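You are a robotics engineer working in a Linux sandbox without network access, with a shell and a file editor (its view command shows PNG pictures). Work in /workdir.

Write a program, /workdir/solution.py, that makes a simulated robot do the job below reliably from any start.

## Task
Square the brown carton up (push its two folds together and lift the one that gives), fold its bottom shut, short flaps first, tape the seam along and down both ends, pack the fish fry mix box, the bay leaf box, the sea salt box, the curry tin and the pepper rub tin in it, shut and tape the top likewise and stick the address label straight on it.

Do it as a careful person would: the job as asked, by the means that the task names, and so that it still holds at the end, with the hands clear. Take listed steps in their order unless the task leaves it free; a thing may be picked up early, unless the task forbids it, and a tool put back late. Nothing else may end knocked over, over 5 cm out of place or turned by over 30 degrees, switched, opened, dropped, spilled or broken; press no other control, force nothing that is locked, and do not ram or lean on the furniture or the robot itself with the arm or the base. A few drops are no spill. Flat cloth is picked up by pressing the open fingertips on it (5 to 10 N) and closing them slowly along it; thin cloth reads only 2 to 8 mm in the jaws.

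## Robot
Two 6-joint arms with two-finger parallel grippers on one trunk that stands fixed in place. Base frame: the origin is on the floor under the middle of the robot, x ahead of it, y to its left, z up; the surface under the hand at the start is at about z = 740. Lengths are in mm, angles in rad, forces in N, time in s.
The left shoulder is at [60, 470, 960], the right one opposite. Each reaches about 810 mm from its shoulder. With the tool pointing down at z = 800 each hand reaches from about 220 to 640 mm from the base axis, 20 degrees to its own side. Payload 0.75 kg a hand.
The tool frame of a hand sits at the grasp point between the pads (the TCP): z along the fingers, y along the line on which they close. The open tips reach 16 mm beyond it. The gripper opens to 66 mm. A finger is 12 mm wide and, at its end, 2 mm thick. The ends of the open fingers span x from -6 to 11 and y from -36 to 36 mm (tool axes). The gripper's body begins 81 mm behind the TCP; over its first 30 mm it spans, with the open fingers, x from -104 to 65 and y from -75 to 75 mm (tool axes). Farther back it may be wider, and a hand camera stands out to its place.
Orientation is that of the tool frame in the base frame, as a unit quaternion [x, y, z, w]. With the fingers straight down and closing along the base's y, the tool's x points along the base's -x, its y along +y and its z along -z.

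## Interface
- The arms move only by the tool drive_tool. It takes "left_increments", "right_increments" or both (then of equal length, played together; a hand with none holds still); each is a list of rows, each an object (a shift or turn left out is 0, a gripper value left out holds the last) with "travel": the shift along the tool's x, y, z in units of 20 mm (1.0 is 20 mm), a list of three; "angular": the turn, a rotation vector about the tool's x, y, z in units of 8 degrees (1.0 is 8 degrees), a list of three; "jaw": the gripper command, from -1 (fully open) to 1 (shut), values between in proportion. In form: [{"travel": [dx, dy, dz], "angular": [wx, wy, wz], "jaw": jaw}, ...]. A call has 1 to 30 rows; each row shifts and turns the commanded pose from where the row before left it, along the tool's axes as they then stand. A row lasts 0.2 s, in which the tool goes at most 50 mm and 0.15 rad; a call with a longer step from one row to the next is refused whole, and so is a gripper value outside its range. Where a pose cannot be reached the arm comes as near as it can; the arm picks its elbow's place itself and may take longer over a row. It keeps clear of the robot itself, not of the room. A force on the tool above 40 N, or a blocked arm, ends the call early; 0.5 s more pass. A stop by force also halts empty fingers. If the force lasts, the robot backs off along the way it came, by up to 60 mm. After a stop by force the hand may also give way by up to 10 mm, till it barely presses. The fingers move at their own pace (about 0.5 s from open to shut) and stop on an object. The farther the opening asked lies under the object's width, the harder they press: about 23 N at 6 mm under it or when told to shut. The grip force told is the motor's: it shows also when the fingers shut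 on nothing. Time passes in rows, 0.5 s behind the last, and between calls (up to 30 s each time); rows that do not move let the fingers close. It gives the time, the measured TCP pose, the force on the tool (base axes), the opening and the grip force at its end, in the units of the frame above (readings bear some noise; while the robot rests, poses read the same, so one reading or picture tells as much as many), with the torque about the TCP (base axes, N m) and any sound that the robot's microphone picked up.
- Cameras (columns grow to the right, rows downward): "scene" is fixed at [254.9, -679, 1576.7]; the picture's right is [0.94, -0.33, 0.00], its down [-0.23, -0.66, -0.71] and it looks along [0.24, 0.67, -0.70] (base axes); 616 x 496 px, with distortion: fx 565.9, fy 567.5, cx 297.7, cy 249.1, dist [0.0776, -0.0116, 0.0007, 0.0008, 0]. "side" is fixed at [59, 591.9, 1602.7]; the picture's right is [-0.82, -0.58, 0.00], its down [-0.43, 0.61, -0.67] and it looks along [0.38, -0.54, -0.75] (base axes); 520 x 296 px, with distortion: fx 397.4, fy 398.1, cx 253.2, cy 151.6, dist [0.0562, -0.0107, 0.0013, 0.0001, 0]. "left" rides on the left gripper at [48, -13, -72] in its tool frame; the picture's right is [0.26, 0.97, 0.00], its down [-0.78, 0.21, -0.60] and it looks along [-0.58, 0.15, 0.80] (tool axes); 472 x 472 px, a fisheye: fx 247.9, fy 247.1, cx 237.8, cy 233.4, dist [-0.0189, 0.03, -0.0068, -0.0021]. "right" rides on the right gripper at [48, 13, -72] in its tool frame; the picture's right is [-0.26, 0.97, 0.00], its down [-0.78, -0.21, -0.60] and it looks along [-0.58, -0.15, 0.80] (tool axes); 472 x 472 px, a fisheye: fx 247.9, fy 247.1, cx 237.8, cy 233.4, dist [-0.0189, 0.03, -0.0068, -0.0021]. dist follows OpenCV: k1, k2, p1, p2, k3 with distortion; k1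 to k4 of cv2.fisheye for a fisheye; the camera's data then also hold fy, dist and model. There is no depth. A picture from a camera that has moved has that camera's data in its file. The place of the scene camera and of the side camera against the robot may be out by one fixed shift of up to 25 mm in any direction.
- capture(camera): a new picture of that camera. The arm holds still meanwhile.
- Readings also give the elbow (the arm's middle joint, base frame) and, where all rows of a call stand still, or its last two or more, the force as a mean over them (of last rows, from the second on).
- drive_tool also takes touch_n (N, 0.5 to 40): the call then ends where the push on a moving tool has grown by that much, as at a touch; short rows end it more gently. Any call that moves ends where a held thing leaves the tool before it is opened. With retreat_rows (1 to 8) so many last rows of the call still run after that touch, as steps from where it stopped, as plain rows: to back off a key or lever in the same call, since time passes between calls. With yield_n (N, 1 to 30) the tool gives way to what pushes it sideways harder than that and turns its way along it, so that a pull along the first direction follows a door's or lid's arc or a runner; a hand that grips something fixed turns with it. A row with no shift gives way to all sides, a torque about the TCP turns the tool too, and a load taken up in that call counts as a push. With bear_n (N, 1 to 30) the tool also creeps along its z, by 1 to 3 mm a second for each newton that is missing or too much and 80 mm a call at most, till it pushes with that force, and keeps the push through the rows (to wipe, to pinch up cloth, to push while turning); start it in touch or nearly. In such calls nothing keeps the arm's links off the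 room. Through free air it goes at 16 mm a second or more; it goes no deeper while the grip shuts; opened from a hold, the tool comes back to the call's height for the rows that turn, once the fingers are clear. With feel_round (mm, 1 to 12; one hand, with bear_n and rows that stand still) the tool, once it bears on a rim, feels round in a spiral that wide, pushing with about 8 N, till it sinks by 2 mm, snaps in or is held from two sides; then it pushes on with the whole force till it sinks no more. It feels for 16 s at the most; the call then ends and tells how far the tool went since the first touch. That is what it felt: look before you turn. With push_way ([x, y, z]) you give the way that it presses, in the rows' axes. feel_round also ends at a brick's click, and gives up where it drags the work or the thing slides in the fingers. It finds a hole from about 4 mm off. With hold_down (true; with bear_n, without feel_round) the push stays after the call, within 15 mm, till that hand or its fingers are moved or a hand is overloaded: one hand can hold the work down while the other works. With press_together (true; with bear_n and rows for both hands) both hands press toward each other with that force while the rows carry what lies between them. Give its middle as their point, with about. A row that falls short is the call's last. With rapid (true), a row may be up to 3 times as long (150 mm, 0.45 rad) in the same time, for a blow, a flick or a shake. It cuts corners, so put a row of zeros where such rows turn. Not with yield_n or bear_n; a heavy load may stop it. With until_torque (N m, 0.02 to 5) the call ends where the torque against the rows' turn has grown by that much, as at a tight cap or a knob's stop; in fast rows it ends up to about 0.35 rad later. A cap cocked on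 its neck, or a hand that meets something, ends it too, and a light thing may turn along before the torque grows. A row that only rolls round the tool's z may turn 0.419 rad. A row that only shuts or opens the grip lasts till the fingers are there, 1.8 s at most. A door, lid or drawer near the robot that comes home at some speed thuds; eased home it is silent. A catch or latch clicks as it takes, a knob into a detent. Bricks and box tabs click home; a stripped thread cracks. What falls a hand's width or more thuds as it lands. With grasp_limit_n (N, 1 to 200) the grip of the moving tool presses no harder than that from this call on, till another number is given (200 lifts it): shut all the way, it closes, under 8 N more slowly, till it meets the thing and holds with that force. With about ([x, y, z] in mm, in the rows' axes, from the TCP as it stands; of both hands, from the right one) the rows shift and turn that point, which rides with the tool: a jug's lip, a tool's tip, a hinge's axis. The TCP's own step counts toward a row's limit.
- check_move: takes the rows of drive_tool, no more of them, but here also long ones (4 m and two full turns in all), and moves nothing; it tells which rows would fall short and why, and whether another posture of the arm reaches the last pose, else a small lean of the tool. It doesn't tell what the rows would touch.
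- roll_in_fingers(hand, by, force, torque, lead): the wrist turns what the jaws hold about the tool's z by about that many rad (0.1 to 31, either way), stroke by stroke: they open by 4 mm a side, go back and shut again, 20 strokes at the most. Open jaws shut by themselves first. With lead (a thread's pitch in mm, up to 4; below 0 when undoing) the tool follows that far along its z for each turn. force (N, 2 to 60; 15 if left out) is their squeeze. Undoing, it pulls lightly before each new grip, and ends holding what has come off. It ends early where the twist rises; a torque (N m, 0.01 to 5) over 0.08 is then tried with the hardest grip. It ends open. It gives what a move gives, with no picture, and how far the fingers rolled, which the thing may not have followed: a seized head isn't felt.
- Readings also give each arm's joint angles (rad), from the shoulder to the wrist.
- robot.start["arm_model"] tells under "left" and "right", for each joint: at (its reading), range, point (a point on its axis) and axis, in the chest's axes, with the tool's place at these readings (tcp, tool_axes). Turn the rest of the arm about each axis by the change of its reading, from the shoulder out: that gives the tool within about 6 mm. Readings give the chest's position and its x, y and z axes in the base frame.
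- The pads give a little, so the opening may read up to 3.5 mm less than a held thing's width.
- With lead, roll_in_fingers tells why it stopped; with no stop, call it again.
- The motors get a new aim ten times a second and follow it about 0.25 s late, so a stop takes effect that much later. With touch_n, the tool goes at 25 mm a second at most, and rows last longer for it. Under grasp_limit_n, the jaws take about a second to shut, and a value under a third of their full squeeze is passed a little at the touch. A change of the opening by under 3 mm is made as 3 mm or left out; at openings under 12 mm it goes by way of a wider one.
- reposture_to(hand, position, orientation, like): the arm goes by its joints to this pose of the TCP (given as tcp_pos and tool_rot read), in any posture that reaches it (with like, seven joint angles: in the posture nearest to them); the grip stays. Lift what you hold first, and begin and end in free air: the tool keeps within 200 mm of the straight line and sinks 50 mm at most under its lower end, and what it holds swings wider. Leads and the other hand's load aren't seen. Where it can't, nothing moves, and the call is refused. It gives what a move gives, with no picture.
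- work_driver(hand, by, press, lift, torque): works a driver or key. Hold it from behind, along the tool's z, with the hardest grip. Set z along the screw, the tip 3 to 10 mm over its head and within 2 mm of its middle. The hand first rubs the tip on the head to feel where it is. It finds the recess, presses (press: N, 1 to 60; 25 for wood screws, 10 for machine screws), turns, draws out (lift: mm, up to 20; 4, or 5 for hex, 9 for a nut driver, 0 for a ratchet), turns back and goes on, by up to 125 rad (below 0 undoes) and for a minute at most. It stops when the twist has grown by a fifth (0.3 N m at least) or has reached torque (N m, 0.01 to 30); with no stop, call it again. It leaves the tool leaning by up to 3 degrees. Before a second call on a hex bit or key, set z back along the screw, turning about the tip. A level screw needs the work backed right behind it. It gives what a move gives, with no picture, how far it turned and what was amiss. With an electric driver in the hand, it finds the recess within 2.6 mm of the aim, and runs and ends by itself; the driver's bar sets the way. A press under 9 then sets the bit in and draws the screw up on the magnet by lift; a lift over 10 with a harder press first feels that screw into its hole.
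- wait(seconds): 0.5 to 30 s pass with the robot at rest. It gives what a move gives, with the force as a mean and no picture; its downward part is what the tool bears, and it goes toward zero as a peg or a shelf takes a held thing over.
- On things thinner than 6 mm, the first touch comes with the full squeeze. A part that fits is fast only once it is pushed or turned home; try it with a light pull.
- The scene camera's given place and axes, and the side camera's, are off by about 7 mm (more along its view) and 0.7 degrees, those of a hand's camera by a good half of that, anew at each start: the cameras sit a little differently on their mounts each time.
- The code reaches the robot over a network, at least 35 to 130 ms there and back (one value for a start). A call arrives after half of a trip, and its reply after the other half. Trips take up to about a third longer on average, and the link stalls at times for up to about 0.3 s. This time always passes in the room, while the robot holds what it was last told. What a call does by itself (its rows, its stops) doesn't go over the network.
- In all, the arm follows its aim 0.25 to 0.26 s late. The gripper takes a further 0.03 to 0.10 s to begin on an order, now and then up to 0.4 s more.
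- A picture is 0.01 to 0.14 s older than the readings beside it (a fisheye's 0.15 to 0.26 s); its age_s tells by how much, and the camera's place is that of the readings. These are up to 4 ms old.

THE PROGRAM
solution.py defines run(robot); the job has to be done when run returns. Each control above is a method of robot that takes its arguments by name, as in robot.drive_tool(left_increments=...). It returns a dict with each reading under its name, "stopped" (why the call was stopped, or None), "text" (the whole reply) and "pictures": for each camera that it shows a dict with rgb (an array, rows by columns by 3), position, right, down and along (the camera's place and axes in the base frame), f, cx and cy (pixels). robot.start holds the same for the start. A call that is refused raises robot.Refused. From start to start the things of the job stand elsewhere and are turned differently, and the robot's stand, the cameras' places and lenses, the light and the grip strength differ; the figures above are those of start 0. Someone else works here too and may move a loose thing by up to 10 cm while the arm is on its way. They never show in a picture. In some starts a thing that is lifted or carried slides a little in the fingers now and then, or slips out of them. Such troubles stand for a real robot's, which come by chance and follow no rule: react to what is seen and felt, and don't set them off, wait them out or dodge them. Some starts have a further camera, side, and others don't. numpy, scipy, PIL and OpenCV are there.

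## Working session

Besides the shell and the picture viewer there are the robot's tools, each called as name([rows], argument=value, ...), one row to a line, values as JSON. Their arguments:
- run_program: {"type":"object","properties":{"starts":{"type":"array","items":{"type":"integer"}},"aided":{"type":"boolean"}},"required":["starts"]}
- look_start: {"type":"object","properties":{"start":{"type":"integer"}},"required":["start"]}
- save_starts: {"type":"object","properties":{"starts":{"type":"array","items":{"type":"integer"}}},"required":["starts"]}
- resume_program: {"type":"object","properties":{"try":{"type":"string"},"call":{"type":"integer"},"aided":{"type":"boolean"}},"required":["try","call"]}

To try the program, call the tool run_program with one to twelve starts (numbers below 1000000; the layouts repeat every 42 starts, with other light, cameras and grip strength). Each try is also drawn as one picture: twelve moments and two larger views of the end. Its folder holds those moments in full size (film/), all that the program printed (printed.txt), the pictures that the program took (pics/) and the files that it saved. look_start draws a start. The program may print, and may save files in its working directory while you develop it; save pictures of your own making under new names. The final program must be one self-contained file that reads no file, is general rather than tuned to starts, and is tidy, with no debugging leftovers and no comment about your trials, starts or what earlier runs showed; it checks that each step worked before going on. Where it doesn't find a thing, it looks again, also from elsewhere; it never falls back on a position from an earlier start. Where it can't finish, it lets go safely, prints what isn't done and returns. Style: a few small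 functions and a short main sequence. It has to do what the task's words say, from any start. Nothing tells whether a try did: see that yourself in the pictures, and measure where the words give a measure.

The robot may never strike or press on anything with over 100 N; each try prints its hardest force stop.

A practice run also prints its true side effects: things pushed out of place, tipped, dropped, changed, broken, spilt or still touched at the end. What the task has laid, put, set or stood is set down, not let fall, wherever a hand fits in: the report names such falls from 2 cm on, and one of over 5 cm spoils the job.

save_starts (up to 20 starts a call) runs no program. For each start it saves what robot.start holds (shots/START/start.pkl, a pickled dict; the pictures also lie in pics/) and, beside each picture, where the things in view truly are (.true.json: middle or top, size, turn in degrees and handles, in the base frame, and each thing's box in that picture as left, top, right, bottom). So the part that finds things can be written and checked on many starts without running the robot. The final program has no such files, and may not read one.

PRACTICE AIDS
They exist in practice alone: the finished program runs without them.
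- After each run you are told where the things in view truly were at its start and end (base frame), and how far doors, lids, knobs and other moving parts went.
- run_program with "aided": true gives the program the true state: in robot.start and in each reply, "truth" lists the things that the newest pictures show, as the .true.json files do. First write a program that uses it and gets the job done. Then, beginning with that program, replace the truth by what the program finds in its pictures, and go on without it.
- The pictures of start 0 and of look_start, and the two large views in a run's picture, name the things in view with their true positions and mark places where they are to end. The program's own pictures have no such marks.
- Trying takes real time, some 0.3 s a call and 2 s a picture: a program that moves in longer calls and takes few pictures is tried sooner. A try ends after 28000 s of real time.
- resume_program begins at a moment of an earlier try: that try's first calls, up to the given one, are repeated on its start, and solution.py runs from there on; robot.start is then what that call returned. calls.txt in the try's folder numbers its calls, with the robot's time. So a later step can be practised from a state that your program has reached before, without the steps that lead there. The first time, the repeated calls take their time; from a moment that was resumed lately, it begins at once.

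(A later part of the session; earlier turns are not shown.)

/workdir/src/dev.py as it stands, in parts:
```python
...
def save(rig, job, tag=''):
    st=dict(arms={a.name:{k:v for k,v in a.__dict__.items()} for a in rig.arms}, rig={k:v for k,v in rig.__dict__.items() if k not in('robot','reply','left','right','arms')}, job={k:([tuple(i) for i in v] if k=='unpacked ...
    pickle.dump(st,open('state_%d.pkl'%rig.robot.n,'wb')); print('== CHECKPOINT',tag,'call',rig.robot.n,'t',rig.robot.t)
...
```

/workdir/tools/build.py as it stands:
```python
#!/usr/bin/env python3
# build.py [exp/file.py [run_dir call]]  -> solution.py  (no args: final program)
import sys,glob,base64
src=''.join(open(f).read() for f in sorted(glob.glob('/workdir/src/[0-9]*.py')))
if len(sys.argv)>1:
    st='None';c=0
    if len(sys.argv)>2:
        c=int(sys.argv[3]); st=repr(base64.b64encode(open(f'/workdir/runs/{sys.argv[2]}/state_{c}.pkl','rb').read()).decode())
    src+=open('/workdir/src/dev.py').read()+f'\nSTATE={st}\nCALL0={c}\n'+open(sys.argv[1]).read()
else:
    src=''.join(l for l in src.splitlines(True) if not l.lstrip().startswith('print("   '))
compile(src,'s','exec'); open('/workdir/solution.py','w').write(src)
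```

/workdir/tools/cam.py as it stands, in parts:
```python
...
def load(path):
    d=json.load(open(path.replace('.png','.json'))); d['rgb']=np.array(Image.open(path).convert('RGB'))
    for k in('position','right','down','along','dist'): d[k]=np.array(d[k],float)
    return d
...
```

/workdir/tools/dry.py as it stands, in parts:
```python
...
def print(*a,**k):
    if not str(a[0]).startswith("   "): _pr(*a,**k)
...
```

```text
truly, at the end (base frame, mm): brown carton middle [447.0, -35.0, 792.0], turned -38.0 degrees; fish fry mix box middle [413.0, -162.0, 767.0], turned 139.0 degrees; brown carton inside top [394.0, -103.0, 748.0], turned -38.0 degrees; bay leaf box middle [374.0, -34.0, 762.0], turned 141.0 degrees; sea salt box middle [330.0, -91.0, 765.0], turned 143.0 degrees; curry tin middle [481.0, -115.0, 767.0], turned 159.0 degrees; pepper rub tin middle [430.0, -72.0, 763.0], turned 100.0 degrees; address label middle [361.0, -135.0, 845.0], turned 53.0 degrees; brown carton left top flap middle [332.0, -54.0, 839.0], turned to 89.9 degrees (shut 90.0, open 0.0); brown carton left wall middle [298.0, -28.0, 792.0], turned to 89.7 degrees (shut 90.0, open 0.0); brown carton back top flap middle [367.0, -138.0, 843.0], turned to 90.0 degrees (shut 90.0, open 0.0); brown carton front top flap middle [421.0, -69.0, 843.0], turned to 90.2 degrees (shut 90.0, open 0.0); brown carton back wall middle [340.0, -171.0, 792.0], turned to 90.3 degrees (shut 90.0, open 0.0); brown carton right top flap middle [455.0, -152.0, 839.0], turned to 89.9 degrees (shut 90.0, open 0.0); brown carton left bottom flap middle [332.0, -54.0, 745.0], turned to 89.7 degrees (shut 90.0, open 0.0); brown carton back bottom flap middle [367.0, -138.0, 742.0], turned to 90.0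 degrees (shut 90.0, open 0.0)
truly, parts that move: brown carton front bottom flap turns from 90 (shut) to 0 (open) degrees: 0 at the start, 0 to 90.3 on the way, 90 at the end; brown carton left bottom flap turns from 90 (shut) to 0 (open) degrees: 0 at the start, -4.4 to 90 on the way, 89.7 at the end; brown carton left wall turns from 90 (shut) to 0 (open) degrees: 2 at the start, 2 to 135 on the way, 89.7 at the end; brown carton back bottom flap turns from 90 (shut) to 0 (open) degrees: 0 at the start, -2.5 to 90.3 on the way, 90 at the end; brown carton back wall turns from 90 (shut) to 0 (open) degrees: 178 at the start, 45 to 178 on the way, 90.3 at the end; brown carton left top flap turns from 90 (shut) to 0 (open) degrees: 0 at the start, -0.4 to 90 on the way, 89.9 at the end; brown carton front top flap turns from 90 (shut) to 0 (open) degrees: 0 at the start, -3.5 to 90.3 on the way, 90.2 at the end; brown carton back top flap turns from 90 (shut) to 0 (open) degrees: 0 at the start, -0.6 to 90.3 on the way, 90 at the end
The carton is packed, taped and labelled.

start 247: the program ran to its end; ended at 1120 s after 691 calls; force stops 0; side effects: none; picture: runs/106_start247/film.png
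truly, at the start (base frame, mm): brown carton middle [395.0, 55.0, 742.0], turned -90.0 degrees; fish fry mix box middle [522.0, 438.0, 772.0], turned -89.0 degrees; brown carton inside top [350.0, 55.0, 828.0], turned -90.0 degrees; bay leaf box middle [424.0, 491.0, 767.0], turned -89.0 degrees; sea salt box middle [325.0, 391.0, 769.0], turned -89.0 degrees; curry tin middle [420.0, 386.0, 772.0], turned -92.0 degrees; pepper rub tin middle [329.0, 496.0, 772.0], turned -92.0 degrees; address label middle [639.0, -330.0, 815.0], turned -90.0 degrees; brown carton front bottom flap middle [301.0, 55.0, 742.0], turned to 0.0 degrees (shut 90.0, open 0.0); brown carton left bottom flap middle [305.0, 90.0, 749.0], turned to 0.0 degrees (shut 90.0, open 0.0); brown carton back bottom flap middle [301.0, -115.0, 752.0], turned to 0.0 degrees (shut 90.0, open 0.0); brown carton left wall middle [395.0, 90.0, 749.0], turned to 2.0 degrees (shut 90.0, open 0.0); brown carton back wall middle [395.0, -115.0, 752.0], turned to 178.0 degrees (shut 90.0, open 0.0); seasoning board middle [427.0, 441.0, 746.0], turned -92.0 degrees; brown carton left top flap middle [485.0, 90.0, 749.0], turned to 0.0 degrees (shut 90.0, open 0.0); brown carton front top flap middle [489.0, 55.0, 742.0], turned to 0.0 degrees (shut 90.0, open 0.0)
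truly, at the end (base frame, mm): brown carton middle [450.0, -34.0, 792.0], turned -41.0 degrees; fish fry mix box middle [414.0, -159.0, 767.0], turned -42.0 degrees; brown carton inside top [394.0, -100.0, 748.0], turned -41.0 degrees; bay leaf box middle [375.0, -29.0, 762.0], turned 137.0 degrees; sea salt box middle [330.0, -87.0, 765.0], turned -40.0 degrees; curry tin middle [477.0, -116.0, 767.0], turned 167.0 degrees; pepper rub tin middle [432.0, -67.0, 763.0], turned -14.0 degrees; address label middle [365.0, -129.0, 845.0], turned 50.0 degrees; brown carton left top flap middle [334.0, -49.0, 839.0], turned to 89.9 degrees (shut 90.0, open 0.0); brown carton left wall middle [301.0, -21.0, 792.0], turned to 89.7 degrees (shut 90.0, open 0.0); brown carton front top flap middle [422.0, -67.0, 843.0], turned to 90.2 degrees (shut 90.0, open 0.0); brown carton back top flap middle [366.0, -134.0, 843.0], turned to 90.1 degrees (shut 90.0, open 0.0); brown carton back wall middle [338.0, -166.0, 792.0], turned to 90.3 degrees (shut 90.0, open 0.0); brown carton right top flap middle [454.0, -152.0, 839.0], turned to 89.9 degrees (shut 90.0, open 0.0); red tape gun middle [406.0, -350.0, 769.0], turned -1.0 degrees; brown carton left bottom flap middle [334.0, -49.0, 745.0], turned to 89.7 degrees (shut 90.0, open 0.0)
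truly, parts that move: brown carton front bottom flap turns from 90 (shut) to 0 (open) degrees: 0 at the start, -2.7 to 90.3 on the way, 90 at the end; brown carton left bottom flap turns from 90 (shut) to 0 (open) degrees: 0 at the start, -2.4 to 90 on the way, 89.7 at the end; brown carton back bottom flap turns from 90 (shut) to 0 (open) degrees: 0 at the start, -2.6 to 90.3 on the way, 90 at the end; brown carton left wall turns from 90 (shut) to 0 (open) degrees: 2 at the start, 2 to 135 on the way, 89.7 at the end; brown carton back wall turns from 90 (shut) to 0 (open) degrees: 178 at the start, 45 to 178 on the way, 90.3 at the end; brown carton left top flap turns from 90 (shut) to 0 (open) degrees: 0 at the start, -1.2 to 90 on the way, 89.9 at the end; brown carton front top flap turns from 90 (shut) to 0 (open) degrees: 0 at the start, -3.8 to 90.3 on the way, 90.2 at the end; brown carton right bottom flap turns from 90 (shut) to 0 (open) degrees: -0 at the start, -0 to 90 on the way, 89.7 at the end
Trouble in packing item 2: stopped in row 7 (left hand): the held thing left the tool; the commanded pose is now the measured one
The carton is packed, taped and labelled.

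start 249: the program ran to its end; ended at 237 s after 173 calls; force stops 0; side effects: parcel gun was pushed out of place; parcel right is still touched; parcel right bottom is still touched; picture: runs/106_start249/film.png
truly, at the start (base frame, mm): brown carton middle [481.0, 64.0, 742.0], turned -99.0 degrees; fish fry mix box middle [354.0, 320.0, 772.0], turned 101.0 degrees; brown carton inside top [437.0, 71.0, 828.0], turned -99.0 degrees; bay leaf box middle [460.0, 284.0, 767.0], turned 101.0 degrees; sea salt box middle [540.0, 398.0, 769.0], turned 101.0 degrees; curry tin middle [446.0, 388.0, 772.0], turned 98.0 degrees; pepper rub tin middle [554.0, 294.0, 772.0], turned 98.0 degrees; address label middle [702.0, -354.0, 815.0], turned -115.0 degrees; brown carton back bottom flap middle [363.0, -90.0, 752.0], turned to 0.0 degrees (shut 90.0, open 0.0); brown carton right bottom flap middle [361.0, -125.0, 745.0], turned to -0.0 degrees (shut 90.0, open 0.0); seasoning board middle [448.0, 332.0, 746.0], turned 98.0 degrees; brown carton back wall middle [455.0, -104.0, 752.0], turned to 178.0 degrees (shut 90.0, open 0.0); brown carton right wall middle [450.0, -139.0, 745.0], turned to 2.0 degrees (shut 90.0, open 0.0); brown carton front bottom flap middle [389.0, 78.0, 742.0], turned to 0.0 degrees (shut 90.0, open 0.0); brown carton left bottom flap middle [398.0, 112.0, 749.0], turned to 0.0 degrees (shut 90.0, open 0.0); brown carton back top flap middle [548.0, -118.0, 752.0], turned to 0.0 degrees (shut 90.0, open 0.0)
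truly, at the end (base frame, mm): brown carton middle [361.0, 78.0, 773.0], turned -165.0 degrees; fish fry mix box middle [354.0, 320.0, 772.0], turned 101.0 degrees; brown carton inside top [366.0, 115.0, 863.0], turned -165.0 degrees; bay leaf box middle [460.0, 284.0, 767.0], turned 101.0 degrees; sea salt box middle [540.0, 398.0, 769.0], turned 101.0 degrees; curry tin middle [446.0, 388.0, 772.0], turned 98.0 degrees; pepper rub tin middle [554.0, 294.0, 772.0], turned 98.0 degrees; address label middle [702.0, -354.0, 815.0], turned -115.0 degrees; brown carton left wall middle [407.0, 86.0, 801.0], turned to 21.8 degrees (shut 90.0, open 0.0); brown carton left bottom flap middle [385.0, 173.0, 811.0], turned to 0.6 degrees (shut 90.0, open 0.0); brown carton back wall middle [222.0, 33.0, 863.0], turned to 158.2 degrees (shut 90.0, open 0.0); brown carton left top flap middle [429.0, 0.0, 791.0], turned to -1.0 degrees (shut 90.0, open 0.0); brown carton back bottom flap middle [200.0, 123.0, 875.0], turned to -1.0 degrees (shut 90.0, open 0.0); brown carton back top flap middle [245.0, -58.0, 852.0], turned to -0.5 degrees (shut 90.0, open 0.0); brown carton front bottom flap middle [338.0, 169.0, 781.0], turned to -3.9 degrees (shut 90.0, open 0.0); brown carton front top flap middle [383.0, -12.0, 763.0], turned to 2.1 degrees (shut 90.0, open 0.0)
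truly, parts that move: brown carton back bottom flap turns from 90 (shut) to 0 (open) degrees: 0 at the start, -1.1 to 0 on the way, -1 at the end; brown carton right bottom flap turns from 90 (shut) to 0 (open) degrees: -0 at the start, -0 to 1.5 on the way, 1.4 at the end; brown carton back wall turns from 90 (shut) to 0 (open) degrees: 178 at the start, 121.5 to 178 on the way, 158.2 at the end; brown carton right wall turns from 90 (shut) to 0 (open) degrees: 2 at the start, 2 to 58.5 on the way, 27.2 at the end; brown carton front bottom flap turns from 90 (shut) to 0 (open) degrees: 0 at the start, -12.3 to 0.5 on the way, -3.9 at the end; brown carton left bottom flap turns from 90 (shut) to 0 (open) degrees: 0 at the start, -13.3 to 0.6 on the way, 0.6 at the end; brown carton back top flap turns from 90 (shut) to 0 (open) degrees: 0 at the start, -1 to 0.1 on the way, -0.5 at the end; brown carton left wall turns from 90 (shut) to 0 (open) degrees: 2 at the start, 2 to 58.5 on the way, 21.8 at the end
Trouble in squaring the carton up: the box is not found
Trouble in squaring the carton up: the flat carton is not found
Trouble in squaring the carton up: the flat carton is not found
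Trouble in squaring the carton up: the flat carton is not found
Trouble in squaring the carton up: the flat carton is not found
Not done: squaring the carton up, folding the short bottom flaps, folding the long bottom flaps, taping the bottom, turning the carton over, packing item 1, packing item 2, packing item 3, packing item 4, packing item 5, folding the short top flaps, folding the long top flaps, taping the top, sticking the label on, putting the tape gun back, checking the label

start 250: the program ran to its end; ended at 1020 s after 670 calls; force stops 0; side effects: none; picture: runs/106_start250/film.png
truly, at the start (base frame, mm): brown carton middle [460.0, -2.0, 742.0], turned -91.0 degrees; fish fry mix box middle [550.0, 394.0, 772.0], turned -29.0 degrees; brown carton inside top [416.0, -1.0, 828.0], turned -91.0 degrees; bay leaf box middle [454.0, 336.0, 767.0], turned -29.0 degrees; sea salt box middle [490.0, 201.0, 769.0], turned -29.0 degrees; curry tin middle [543.0, 280.0, 772.0], turned -32.0 degrees; pepper rub tin middle [402.0, 257.0, 772.0], turned -32.0 degrees; address label middle [740.0, -424.0, 815.0], turned -63.0 degrees; brown carton front bottom flap middle [367.0, 0.0, 742.0], turned to 0.0 degrees (shut 90.0, open 0.0); brown carton left bottom flap middle [371.0, 35.0, 749.0], turned to 0.0 degrees (shut 90.0, open 0.0); brown carton back bottom flap middle [363.0, -170.0, 752.0], turned to 0.0 degrees (shut 90.0, open 0.0); brown carton left wall middle [461.0, 33.0, 749.0], turned to 2.0 degrees (shut 90.0, open 0.0); brown carton back wall middle [457.0, -172.0, 752.0], turned to 178.0 degrees (shut 90.0, open 0.0); brown carton right bottom flap middle [366.0, -205.0, 745.0], turned to -0.0 degrees (shut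 90.0, open 0.0); brown carton right wall middle [456.0, -208.0, 745.0], turned to 2.0 degrees (shut 90.0, open 0.0); brown carton front top flap middle [554.0, -4.0, 742.0], turned to 0.0 degrees (shut 90.0, open 0.0)
truly, at the end (base frame, mm): brown carton middle [446.0, -33.0, 792.0], turned -40.0 degrees; fish fry mix box middle [408.0, -156.0, 767.0], turned -40.0 degrees; brown carton inside top [390.0, -99.0, 748.0], turned -40.0 degrees; bay leaf box middle [366.0, -25.0, 762.0], turned -40.0 degrees; sea salt box middle [325.0, -86.0, 765.0], turned -38.0 degrees; curry tin middle [475.0, -115.0, 767.0], turned -101.0 degrees; pepper rub tin middle [424.0, -73.0, 763.0], turned 79.0 degrees; address label middle [361.0, -128.0, 845.0], turned 51.0 degrees; brown carton left top flap middle [332.0, -49.0, 839.0], turned to 89.9 degrees (shut 90.0, open 0.0); brown carton left wall middle [298.0, -22.0, 792.0], turned to 88.8 degrees (shut 90.0, open 0.0); brown carton front top flap middle [418.0, -66.0, 843.0], turned to 90.2 degrees (shut 90.0, open 0.0); brown carton back top flap middle [365.0, -134.0, 843.0], turned to 90.1 degrees (shut 90.0, open 0.0); brown carton back wall middle [337.0, -167.0, 792.0], turned to 91.2 degrees (shut 90.0, open 0.0); brown carton right top flap middle [451.0, -151.0, 839.0], turned to 89.9 degrees (shut 90.0, open 0.0); brown carton left bottom flap middle [332.0, -49.0, 745.0], turned to 89.7 degrees (shut 90.0, open 0.0); brown carton right wall middle [485.0, -179.0, 792.0], turned to 88.8 degrees (shut 90.0, open 0.0)
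truly, parts that move: brown carton front bottom flap turns from 90 (shut) to 0 (open) degrees: 0 at the start, 0 to 90.3 on the way, 90 at the end; brown carton left bottom flap turns from 90 (shut) to 0 (open) degrees: 0 at the start, -3.6 to 90 on the way, 89.7 at the end; brown carton back bottom flap turns from 90 (shut) to 0 (open) degrees: 0 at the start, 0 to 90.3 on the way, 90 at the end; brown carton left wall turns from 90 (shut) to 0 (open) degrees: 2 at the start, 2 to 135 on the way, 88.8 at the end; brown carton back wall turns from 90 (shut) to 0 (open) degrees: 178 at the start, 45 to 178 on the way, 91.2 at the end; brown carton right bottom flap turns from 90 (shut) to 0 (open) degrees: -0 at the start, -0 to 90 on the way, 89.7 at the end; brown carton right wall turns from 90 (shut) to 0 (open) degrees: 2 at the start, 2 to 135 on the way, 88.8 at the end; brown carton front top flap turns from 90 (shut) to 0 (open) degrees: 0 at the start, -3.8 to 90.3 on the way, 90.2 at the end
The carton is packed, taped and labelled.

start 251: the program ran to its end; ended at 1093 s after 706 calls; force stops 0; side effects: none; picture: runs/106_start251/film.png
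truly, at the start (base frame, mm): brown carton middle [448.0, -32.0, 742.0], turned -104.0 degrees; fish fry mix box middle [580.0, 364.0, 772.0], turned -67.0 degrees; brown carton inside top [405.0, -21.0, 828.0], turned -104.0 degrees; bay leaf box middle [469.0, 377.0, 767.0], turned -67.0 degrees; sea salt box middle [414.0, 248.0, 769.0], turned -67.0 degrees; curry tin middle [504.0, 279.0, 772.0], turned -70.0 degrees; pepper rub tin middle [379.0, 347.0, 772.0], turned -70.0 degrees; address label middle [676.0, -433.0, 815.0], turned -94.0 degrees; brown carton front bottom flap middle [358.0, -9.0, 742.0], turned to 0.0 degrees (shut 90.0, open 0.0); brown carton back bottom flap middle [316.0, -174.0, 752.0], turned to 0.0 degrees (shut 90.0, open 0.0); brown carton left bottom flap middle [370.0, 24.0, 749.0], turned to 0.0 degrees (shut 90.0, open 0.0); brown carton back wall middle [406.0, -197.0, 752.0], turned to 178.0 degrees (shut 90.0, open 0.0); brown carton left wall middle [457.0, 2.0, 749.0], turned to 2.0 degrees (shut 90.0, open 0.0); brown carton right wall middle [398.0, -231.0, 745.0], turned to 2.0 degrees (shut 90.0, open 0.0); seasoning board middle [490.0, 332.0, 746.0], turned -70.0 degrees; brown carton front top flap middle [539.0, -55.0, 742.0], turned to 0.0 degrees (shut 90.0, open 0.0)
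truly, at the end (base frame, mm): brown carton middle [452.0, -37.0, 792.0], turned -41.0 degrees; fish fry mix box middle [406.0, -154.0, 767.0], turned -42.0 degrees; brown carton inside top [395.0, -103.0, 748.0], turned -41.0 degrees; bay leaf box middle [366.0, -25.0, 762.0], turned 140.0 degrees; curry tin middle [478.0, -117.0, 767.0], turned -140.0 degrees; pepper rub tin middle [431.0, -73.0, 763.0], turned 15.0 degrees; address label middle [364.0, -130.0, 845.0], turned 52.0 degrees; brown carton left top flap middle [336.0, -52.0, 839.0], turned to 89.9 degrees (shut 90.0, open 0.0); brown carton left wall middle [303.0, -24.0, 792.0], turned to 89.7 degrees (shut 90.0, open 0.0); brown carton back top flap middle [367.0, -137.0, 843.0], turned to 90.0 degrees (shut 90.0, open 0.0); brown carton front top flap middle [424.0, -70.0, 843.0], turned to 90.2 degrees (shut 90.0, open 0.0); brown carton back wall middle [339.0, -169.0, 792.0], turned to 90.3 degrees (shut 90.0, open 0.0); brown carton right top flap middle [455.0, -155.0, 839.0], turned to 89.9 degrees (shut 90.0, open 0.0); brown carton left bottom flap middle [336.0, -52.0, 745.0], turned to 89.7 degrees (shut 90.0, open 0.0); brown carton back bottom flap middle [367.0, -137.0, 742.0], turned to 90.0 degrees (shut 90.0, open 0.0); brown carton right wall middle [488.0, -183.0, 792.0], turned to 89.7 degrees (shut 90.0, open 0.0)
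truly, parts that move: brown carton front bottom flap turns from 90 (shut) to 0 (open) degrees: 0 at the start, -0.1 to 90.3 on the way, 90 at the end; brown carton back bottom flap turns from 90 (shut) to 0 (open) degrees: 0 at the start, 0 to 90.3 on the way, 90 at the end; brown carton left bottom flap turns from 90 (shut) to 0 (open) degrees: 0 at the start, -1.5 to 90 on the way, 89.7 at the end; brown carton back wall turns from 90 (shut) to 0 (open) degrees: 178 at the start, 45 to 178 on the way, 90.3 at the end; brown carton left wall turns from 90 (shut) to 0 (open) degrees: 2 at the start, 2 to 135 on the way, 89.7 at the end; brown carton right wall turns from 90 (shut) to 0 (open) degrees: 2 at the start, 2 to 135 on the way, 89.7 at the end; brown carton front top flap turns from 90 (shut) to 0 (open) degrees: 0 at the start, -4.6 to 90.3 on the way, 90.2 at the end; brown carton back top flap turns from 90 (shut) to 0 (open) degrees: 0 at the start, -0.6 to 90.3 on the way, 90 at the end
The carton is packed, taped and labelled.
```

```bash
cd /workdir && ls runs/106_start249 runs/106_start249/film && sed -n 1,200p runs/106_start249/calls.txt | cut -c1-170 | sed -n 60,112p
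```

```text
runs/106_start249:
calls.txt
film
film.png
pics
printed.txt
solution.py

runs/106_start249/film:
00_0s.png
01_27s.png
02_44s.png
03_70s.png
04_86s.png
05_98s.png
06_119s.png
07_134s.png
08_159s.png
09_186s.png
10_207s.png
11_237s.png
60 88.7 s drive_tool
61 89.5 s drive_tool
62 90.3 s drive_tool
63 91.2 s drive_tool
64 92.0 s drive_tool
65 93.4 s drive_tool
66 96.0 s drive_tool
67 97.9 s drive_tool
68 99.9 s drive_tool
69 103.8 s drive_tool
70 104.9 s wait
71 105.0 s capture
72 107.2 s drive_tool
73 108.3 s wait
74 108.4 s capture
75 112.9 s drive_tool
76 114.0 s wait
77 114.1 s capture
78 114.3 s capture
79 118.0 s drive_tool
80 119.4 s drive_tool
81 120.2 s drive_tool
82 120.3 s capture
83 120.5 s capture
84 123.8 s drive_tool
85 125.2 s drive_tool
86 126.0 s drive_tool
87 126.8 s drive_tool
88 127.7 s drive_tool
89 128.5 s drive_tool
90 130.9 s drive_tool
91 132.1 s drive_tool
92 134.0 s drive_tool
93 135.2 s drive_tool
94 136.8 s drive_tool
95 143.0 s drive_tool
96 146.0 s drive_tool
97 148.1 s drive_tool
98 150.5 s drive_tool
99 152.3 s drive_tool
100 157.7 s drive_tool
101 158.8 s wait
102 158.9 s capture
103 159.0 s capture
104 162.1 s drive_tool
105 163.2 s wait
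106 163.3 s capture
107 163.4 s capture
108 166.3 s drive_tool
109 167.4 s wait
110 167.5 s capture
111 169.7 s drive_tool
112 171.9 s drive_tool
```

```bash
cd /workdir && python3 - <<'E'
from PIL import Image
d='runs/106_start249/film/'
ims=[Image.open(d+f).convert('RGB') for f in ('04_86s.png','06_119s.png','07_134s.png','08_159s.png')]
w,h=ims[0].size; print(w,h)
M=Image.new('RGB',(2*w,2*h))
for k,i in enumerate(ims): M.paste(i,((k%2)*w,(k//2)*h))
M.thumbnail((1400,1100)); M.save('v/f249.png')
E
cat exp/all.py; python3 tools/build.py exp/all.py
```

```text
640 400
def experiment(rig,job):
    steps(rig,job,0,99)
```

View /workdir/v/f249.png

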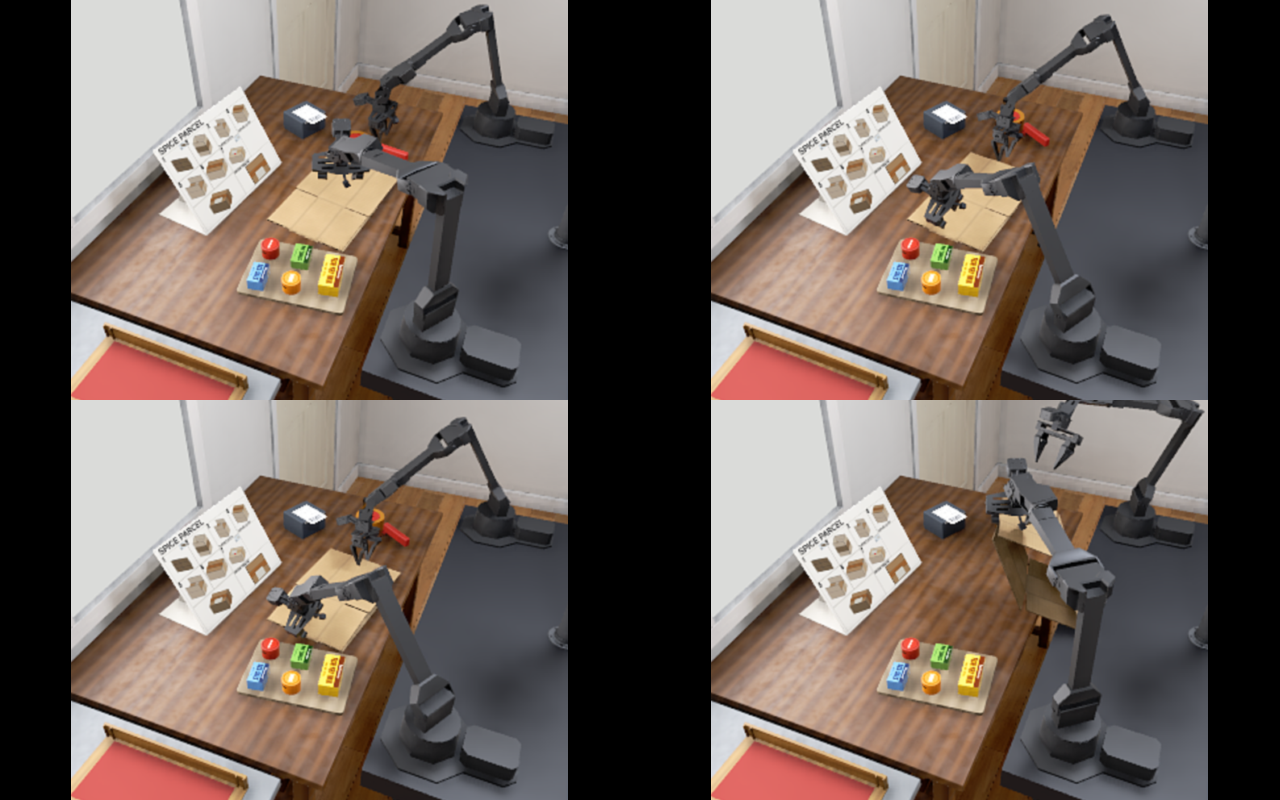

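```bash
cd /workdir && cat src/dev.py | cut -c1-220 | sed -n 1,160p | grep -n "def \|^class" ; cat tools/crack.py | head -20 | cut -c1-250; cat tools/walls.py | cut -c1-250; ls exp | tr '\n' ' '
```

```text
2:def wrap(angle, period=2 * np.pi):
9:class Tap:
10:    def __init__(s, robot, n0=0, offset=np.zeros(3)):
12:    def keep(s, rep):
15:    def __getattr__(s, name):
16:        def f(**kw):
24:def save(rig, job, tag=''):
27:def Bag(): return SimpleNamespace(gun_places=[], unpacked=list(ITEMS), places={})
29:def _p(s,aims,*a,**k):
37:def boot(robot):
46:def true_place(rig,name):
48:def tell(rig,tag=''):
53:def snap(rig,*cams):
55:def run(robot):
63:def flaps(rig,t=''):
67:def track(rig,box,fn,goals,t='',**kw):
70:def true_box(rig,guess):
84:def true_hold(rig,H):
91:def keep(rig,tag,views,**more):
94:def _l(s,arm):
98:def sight_item(views,item,around):
102:def fmt(T): return '(%.0f %.0f %.0f)'%(T[0,3],T[1,3],yaw_of(T)/DEG)
104:def calibrate(rig,flat):
108:def true_item(rig,i):
110:def packed(rig,box):
114:def match(*a,**k):
117:def lying(views,shape,guess,*a):
129:def held(rig,arm,shape,hold,spread):
131:    def look(s,c): got.append(_look(s,c)); return got[-1]
136:def steps(rig,job,first,last):
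141:def _b(s):
146:def check_still(rig,shape,place,arms):
148:    def look(s,c): got.append(_look(s,c)); return got[-1]
152:def trace_taping():
154:    def go(s,*p,**k):
# one line per crack_open attempt
import sys
exec(open('/workdir/tools/lib.py').read())
for d in sorted(sum([glob.glob('/workdir/runs/'+p+'*') for p in sys.argv[1:]],[])):
    try: st=pickle.load(open(max(glob.glob(d+'/state_*.pkl'),key=lambda f:int(f.split('_')[-1][:-4])),'rb')); log=pickle.load(open(d+'/log.pkl','rb'))
    except Exception: continue
    arms=[]
    for n in('left','right'):
        a=object.__new__(Arm); a.__dict__.update(st['arms'][n]); arms.append(a)
    rows=[]
    for n,name,r in log:
        if name!='drive_tool' or n>330: continue
        T={t['name']:t for t in r.get('truth',[])}; c=T.get('brown carton'); lw=T.get('brown carton left wall',{}).get('now')
        if not c or lw is None: continue
        for a in arms: a.update(r)
        tips=[apply(a.pose,fold_tip(a)) for a in arms]; u=unit(tips[1]-tips[0])
        rows.append(dict(n=n,z=[t[2]-740 for t in tips],span=np.linalg.norm(tips[0]-tips[1]),F=[-a.force@u*a.side for a in arms],Fz=[a.force[2] for a in arms],lw=lw,c=c,op=r['left_opening'],mid=(tips[0]+tips[1])/2))
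    for i,r in enumerate(rows[:-2]):
        if r['op']>60 and r['span']<414 and max(r['z'])<16 and r['lw']<12 and rows[i+1]['z'][1]>20:
            c=r['c']; F=placed(*(np.array(c['centre'][:2])+st['offset'][:2]),c['yaw']*DEG)@shift(85)
# per taping: believed/true roller z at each heard rip on the walls (S = snap too), with the number of pushes since hovering
import sys
exec(open('/workdir/tools/lib.py').read())
dev=open('/workdir/src/dev.py').read(); exec(dev[dev.index('def true_box'):dev.index('def keep(rig')])
class B: pass
for d in sorted(sum([glob.glob('/workdir/runs/'+p+'*') for p in sys.argv[1:]],[])):
    try: st=pickle.load(open(max(glob.glob(d+'/state_*.pkl'),key=lambda f:int(f.split('_')[-1][:-4])),'rb')); log=pickle.load(open(d+'/log.pkl','rb'))
    except Exception: continue
    off=st['offset']; arm=object.__new__(Arm); arm.__dict__.update(st['arms']['right']); S=[{k:v for k,v in s.items() if k!='views'} for s in records(d)]
    rig=B(); rig.robot=B(); rig.right=arm; rows={}; k=0; hov=0
    for n,name,r in log:
        if name=='capture': k=0; hov=globals().get('bel',[0,0,0])[2]
        if name!='drive_tool' or not 17<r['right_opening']<28: continue
        k+=1
        rig.robot.now={t['name']:{k:(np.add(v,off) if k in('centre','pivot','handles','top') and len(v) else v) for k,v in t.items()} for t in r.get('truth',[])}
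        arm.update(r); H=[s['found'] for s in S if s['tag']=='held tape gun' and s['n']<=n]; bs=[s for s in S if s['tag']=='box' and s['n']<=n and s['found'] is not None]
        if not H or not bs or 'red tape gun' not in rig.robot.now or 'brown carton' not in rig.robot.now: continue
        box=bs[-1]['found']; H=H[-1]; bel=apply(inv(box)@arm.pose@inv(H),ROLLER); h=str(r.get('heard'))
        if 'rip' not in h or abs(bel[0])<100 or bel[2]>56: continue
        G=apply(inv(true_box(rig,box))@arm.pose@inv(true_hold(rig,H)),ROLLER)
        rows.setdefault((bs[-1]['n'],int(box[2,3])),[]).append('%3.0f>%3.0f/%3.0f #%d%s'%(hov,bel[2],G[2],k,'S' if 'snap' in h else ' '))
    for k,v in rows.items(): print('%-7s%4d %s'%(d[14:].replace('_start','/'),k[0],'B' if k[1]>830 else 'T'),' | '.join(v))
all.py fing.py fl1.py fl10.py fl11.py fl12.py fl2.py fl3.py fl4.py fl5.py fl6.py fl7.py fl8.py fl9.py gr1.py gr2.py gt.py gun1.py gun2.py gun3.py gun4.py gun5.py keep.py lb1.py lb2.py p1.py p2.py pk1.py pk2.py pk3.py sq1.py sq10.py sq11.py sq12.py sq13.py sq14.py sq15.py sq16.py sq17.py sq18.py sq19.py sq2.py sq20.py sq21.py sq3.py sq4.py sq5.py sq6.py sq7.py sq8.py sq9.py sqa.py su1.py t1.py t2.py t3.py t4.py t5.py touch.py tp1.py tp2.py tp3.py tp4.py tp5.py tp6.py tp7.py tp8.py tp9.py tph.py vi1.py w1.py w2.py w3.py w4.py x0.py 
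```

```bash
cd /workdir && sed -n 9,62p src/dev.py | cut -c1-260; sed -n 70,83p src/dev.py | cut -c1-260; sed -n 136,145p src/dev.py | cut -c1-260; python3 - <<'E'
import pickle
for n,name,r in pickle.load(open('/workdir/runs/105_start15/log.pkl','rb')):
    T={t['name']:t for t in r.get('truth',[])}
    lw=T.get('brown carton left wall',{}).get('now')
    if name=='drive_tool' and lw and 50<lw<65:
        print(n); 
        for k,v in T.items():
            if 'carton' in k: print(v)
        break
E
```

```text
class Tap:
    def __init__(s, robot, n0=0, offset=np.zeros(3)):
        s.offset=offset; s.r=robot; s.n=n0; s.start=robot.start; s.Refused=robot.Refused; s.truth={}; s.t=robot.start.get('time_s'); s.keep(robot.start); s.log=[]
    def keep(s, rep):
        s.now={t['name']:{k:(np.round(np.add(v,s.offset),1).tolist() if k in('centre','pivot','handles','top') and len(v) else v) for k,v in t.items()} for t in rep.get('truth',[])}
        s.truth.update(s.now); s.t=rep.get('time_s',s.t)
    def __getattr__(s, name):
        def f(**kw):
            rep=getattr(s.r,name)(**kw); s.n+=1; s.keep(rep)
            s.log.append((s.n,name,{k:v for k,v in rep.items() if k not in('pictures','text')}))
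            if rep.get('stopped') and 'as was asked' not in rep['stopped']: print('  [%d] STOPPED'%s.n, rep['stopped'][:75])
            extra=[l for l in rep.get('text','').split('\n') if l and not l.startswith(('time_s','left_','right_','chest','taken','left joints','right joints','stopped','stops so far')+(() if globals().get('HEAR') else ('heard: rip',)))]
            if extra: print('  [%d]'%s.n, ' | '.join(extra)[:260])
            return rep
        return f
def save(rig, job, tag=''):
    st=dict(arms={a.name:{k:v for k,v in a.__dict__.items()} for a in rig.arms}, rig={k:v for k,v in rig.__dict__.items() if k not in('robot','reply','left','right','arms')}, job={k:([tuple(i) for i in v] if k=='unpacked' else {tuple(i):T for i,T in v.items()}
    pickle.dump(st,open('state_%d.pkl'%rig.robot.n,'wb')); print('== CHECKPOINT',tag,'call',rig.robot.n,'t',rig.robot.t)
def Bag(): return SimpleNamespace(gun_places=[], unpacked=list(ITEMS), places={})
_play=Rig.play; SLACK={}
def _p(s,aims,*a,**k):
    import sys
    f=sys._getframe(1)
    while f.f_code.co_name in('move','swing','settle','grip','lift','go'): f=f.f_back
    for arm,way in aims.items():
        key=f.f_code.co_name+arm.name[0].upper(); v=(round(float(min(arm.slack(T) for T in way)),2),s.robot.n); SLACK[key]=min(v,SLACK.get(key,v))
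    return _play(s,aims,*a,**k)
Rig.play=_p
def boot(robot):
    if STATE is None: return Rig(Tap(robot)), (Job() if 'Job' in globals() else Bag())
    st=pickle.loads(base64.b64decode(STATE)); tap=Tap(robot,CALL0,st['offset']); tap.truth={**st['truth'],**tap.truth}
    rig=object.__new__(Rig); rig.robot=tap; rig.reply=robot.start; rig.sounds=[]
    for n in('left','right'):
        a=object.__new__(Arm); a.shut=False; a.__dict__.update(st['arms'][n]); setattr(rig,n,a)
    rig.arms=(rig.left,rig.right); rig.__dict__.update(st['rig']); job=Job() if 'Job' in globals() else Bag(); job.__dict__.update(st['job'])
    N={i.name:i for i in ITEMS}; job.unpacked=[N[i[0]] for i in job.unpacked]; job.places={N[i[0]]:T for i,T in job.places.items()}
    return rig, job
def true_place(rig,name):
    t=rig.robot.truth[name]; return placed(*t['centre'][:2],t['yaw']*DEG)
def tell(rig,tag=''):
    T=rig.robot.now; c=T.get('brown carton',{})
    ab=lambda n:''.join(w[0] for w in n.split()[2:]).upper()
    print('[%d] %s'%(rig.robot.n,tag),'C',c.get('centre'),c.get('yaw'),c.get('tilt'),' '.join('%s=%d'%(ab(n),t['now']) for n,t in sorted(T.items()) if 'now' in t and n.startswith('brown') and abs(t['now'])>=1),
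          '| L',rig.left.pose[:3,3].round().astype(int),rig.left.force.round().astype(int),round(rig.left.opening),'R',rig.right.pose[:3,3].round().astype(int),rig.right.force.round().astype(int),round(rig.right.opening))
def snap(rig,*cams):
    return [rig.robot.capture(camera=c) for c in (cams or ('scene',))]
def run(robot):
    import contextlib
    with open('out.txt','w',1) as f, contextlib.redirect_stdout(f):
        rig,job=boot(robot); RIG.append(rig)
        try: experiment(rig,job)
        except Exception: flaps(rig,'FAILED'); print('\n'.join(l for l in traceback.format_exc().split('\n')[3:] if not l.startswith('    ')).replace('File "','').replace('solution.py",','')[-600:])
        save(rig,job,'end'); import resource; print('   rss',resource.getrusage(0).ru_maxrss//1000,'cpu',round(time.process_time())); print('min slack',{k:v for k,v in SLACK.items() if v[0]<0.15})
    pickle.dump(rig.robot.log,open('log.pkl','wb'))
def true_box(rig,guess):
    T=rig.robot.now; up='bottom' if guess[2,3]>830 else 'top'; P={}; A=[]; c=[]
    for w in('front','back','left','right'):
        t=T.get('brown carton %s %s flap'%(w,up))
        if t:
            p=np.array(t['pivot'],float); P[w]=p; long=w in('front','back'); a=unit(np.array(t['axis'])*(1,1,0)); n=np.cross(Z,a); n*=np.sign(n@(p-guess[:3,3]))
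            c.append(p-n*(87 if long else 122))
            a=a if long else n
            A+=[a*np.sign(a@guess[:3,0])]*(100 if long else 1)
    if not A: return guess
    m=np.mean(c,0)
    for u,v in(('left','right'),('front','back')):
        if u in P and v in P: m=(P[u]+P[v])/2
    a=np.mean(A,0); return placed(m[0],m[1],np.arctan2(a[1],a[0]),guess[2,3])
def steps(rig,job,first,last):
    for k,(name,step) in list(enumerate(STEPS))[first:last+1]:
        if not attempt(rig,job,name,step): raise Failed(name)
        save(rig,job,'%d %s'%(k,name))
_back=Rig.back_off
def _b(s):
    import sys
    tb=traceback.extract_tb(sys.exc_info()[2]); flaps(s,'! in '+'>'.join(f.name for f in tb[1:] if f.name not in('_p','play','move'))); snap(s); _back(s)
Rig.back_off=_b
_still=check_still
96
{'name': 'brown carton', 'centre': [334.0, -26.0, 880.0], 'size': [240.0, 101.0, 4.0], 'yaw': -116.0, 'tilt': 81, 'foot_top_z': [824.0, 936.0]}
{'name': 'brown carton inside', 'top': [406.0, -58.0, 937.0], 'size': [228.0, 158.0], 'yaw': -116.0}
{'name': 'brown carton left bottom flap', 'centre': [429.0, 25.0, 977.0], 'handles': [[442.0, 8.0, 1015.0]], 'moves': 'turns', 'axis': [0.58, -0.8, 0.15], 'pivot': [433.0, 19.0, 934.0], 'now': -2.4, 'shut_open': [90.0, 0.0]}
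{'name': 'brown carton left wall', 'centre': [438.0, 14.0, 888.0], 'moves': 'turns', 'axis': [-0.11, 0.11, 0.99], 'pivot': [486.0, -55.0, 901.0], 'now': 61.2, 'shut_open': [90.0, 0.0]}
{'name': 'brown carton back wall', 'centre': [435.0, -164.0, 907.0], 'moves': 'turns', 'axis': [-0.11, 0.11, 0.99], 'pivot': [382.0, -271.0, 913.0], 'now': 118.8, 'shut_open': [90.0, 0.0]}
{'name': 'brown carton back bottom flap', 'centre': [425.0, -154.0, 1000.0], 'handles': [[404.0, -185.0, 1036.0]], 'moves': 'turns', 'axis': [-0.43, -0.9, 0.05], 'pivot': [430.0, -159.0, 957.0], 'now': 0.0, 'shut_open': [90.0, 0.0]}
{'name': 'brown carton front bottom flap', 'centre': [323.0, -16.0, 973.0], 'handles': [[336.0, 23.0, 1005.0]], 'moves': 'turns', 'axis': [0.43, 0.9, -0.05], 'pivot': [328.0, -21.0, 930.0], 'now': 0.0, 'shut_open': [90.0, 0.0]}
{'name': 'brown carton back top flap', 'centre': [446.0, -174.0, 814.0], 'handles': [[450.0, -178.0, 780.0]], 'moves': 'turns', 'axis': [0.43, 0.9, -0.05], 'pivot': [441.0, -169.0, 857.0], 'now': 0.0, 'shut_open': [90.0, 0.0]}
{'name': 'brown carton left top flap', 'centre': [448.0, 4.0, 799.0], 'handles': [[452.0, 1.0, 765.0]], 'moves': 'turns', 'axis': [-0.58, 0.8, -0.15], 'pivot': [443.0, 9.0, 842.0], 'now': 0.0, 'shut_open': [90.0, 0.0]}
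{'name': 'brown carton front top flap', 'centre': [346.0, -37.0, 788.0], 'handles': [[351.0, -41.0, 754.0]], 'moves': 'turns', 'axis': [-0.43, -0.9, 0.05], 'pivot': [340.0, -32.0, 830.0], 'now': 2.3, 'shut_open': [90.0, 0.0]}
```

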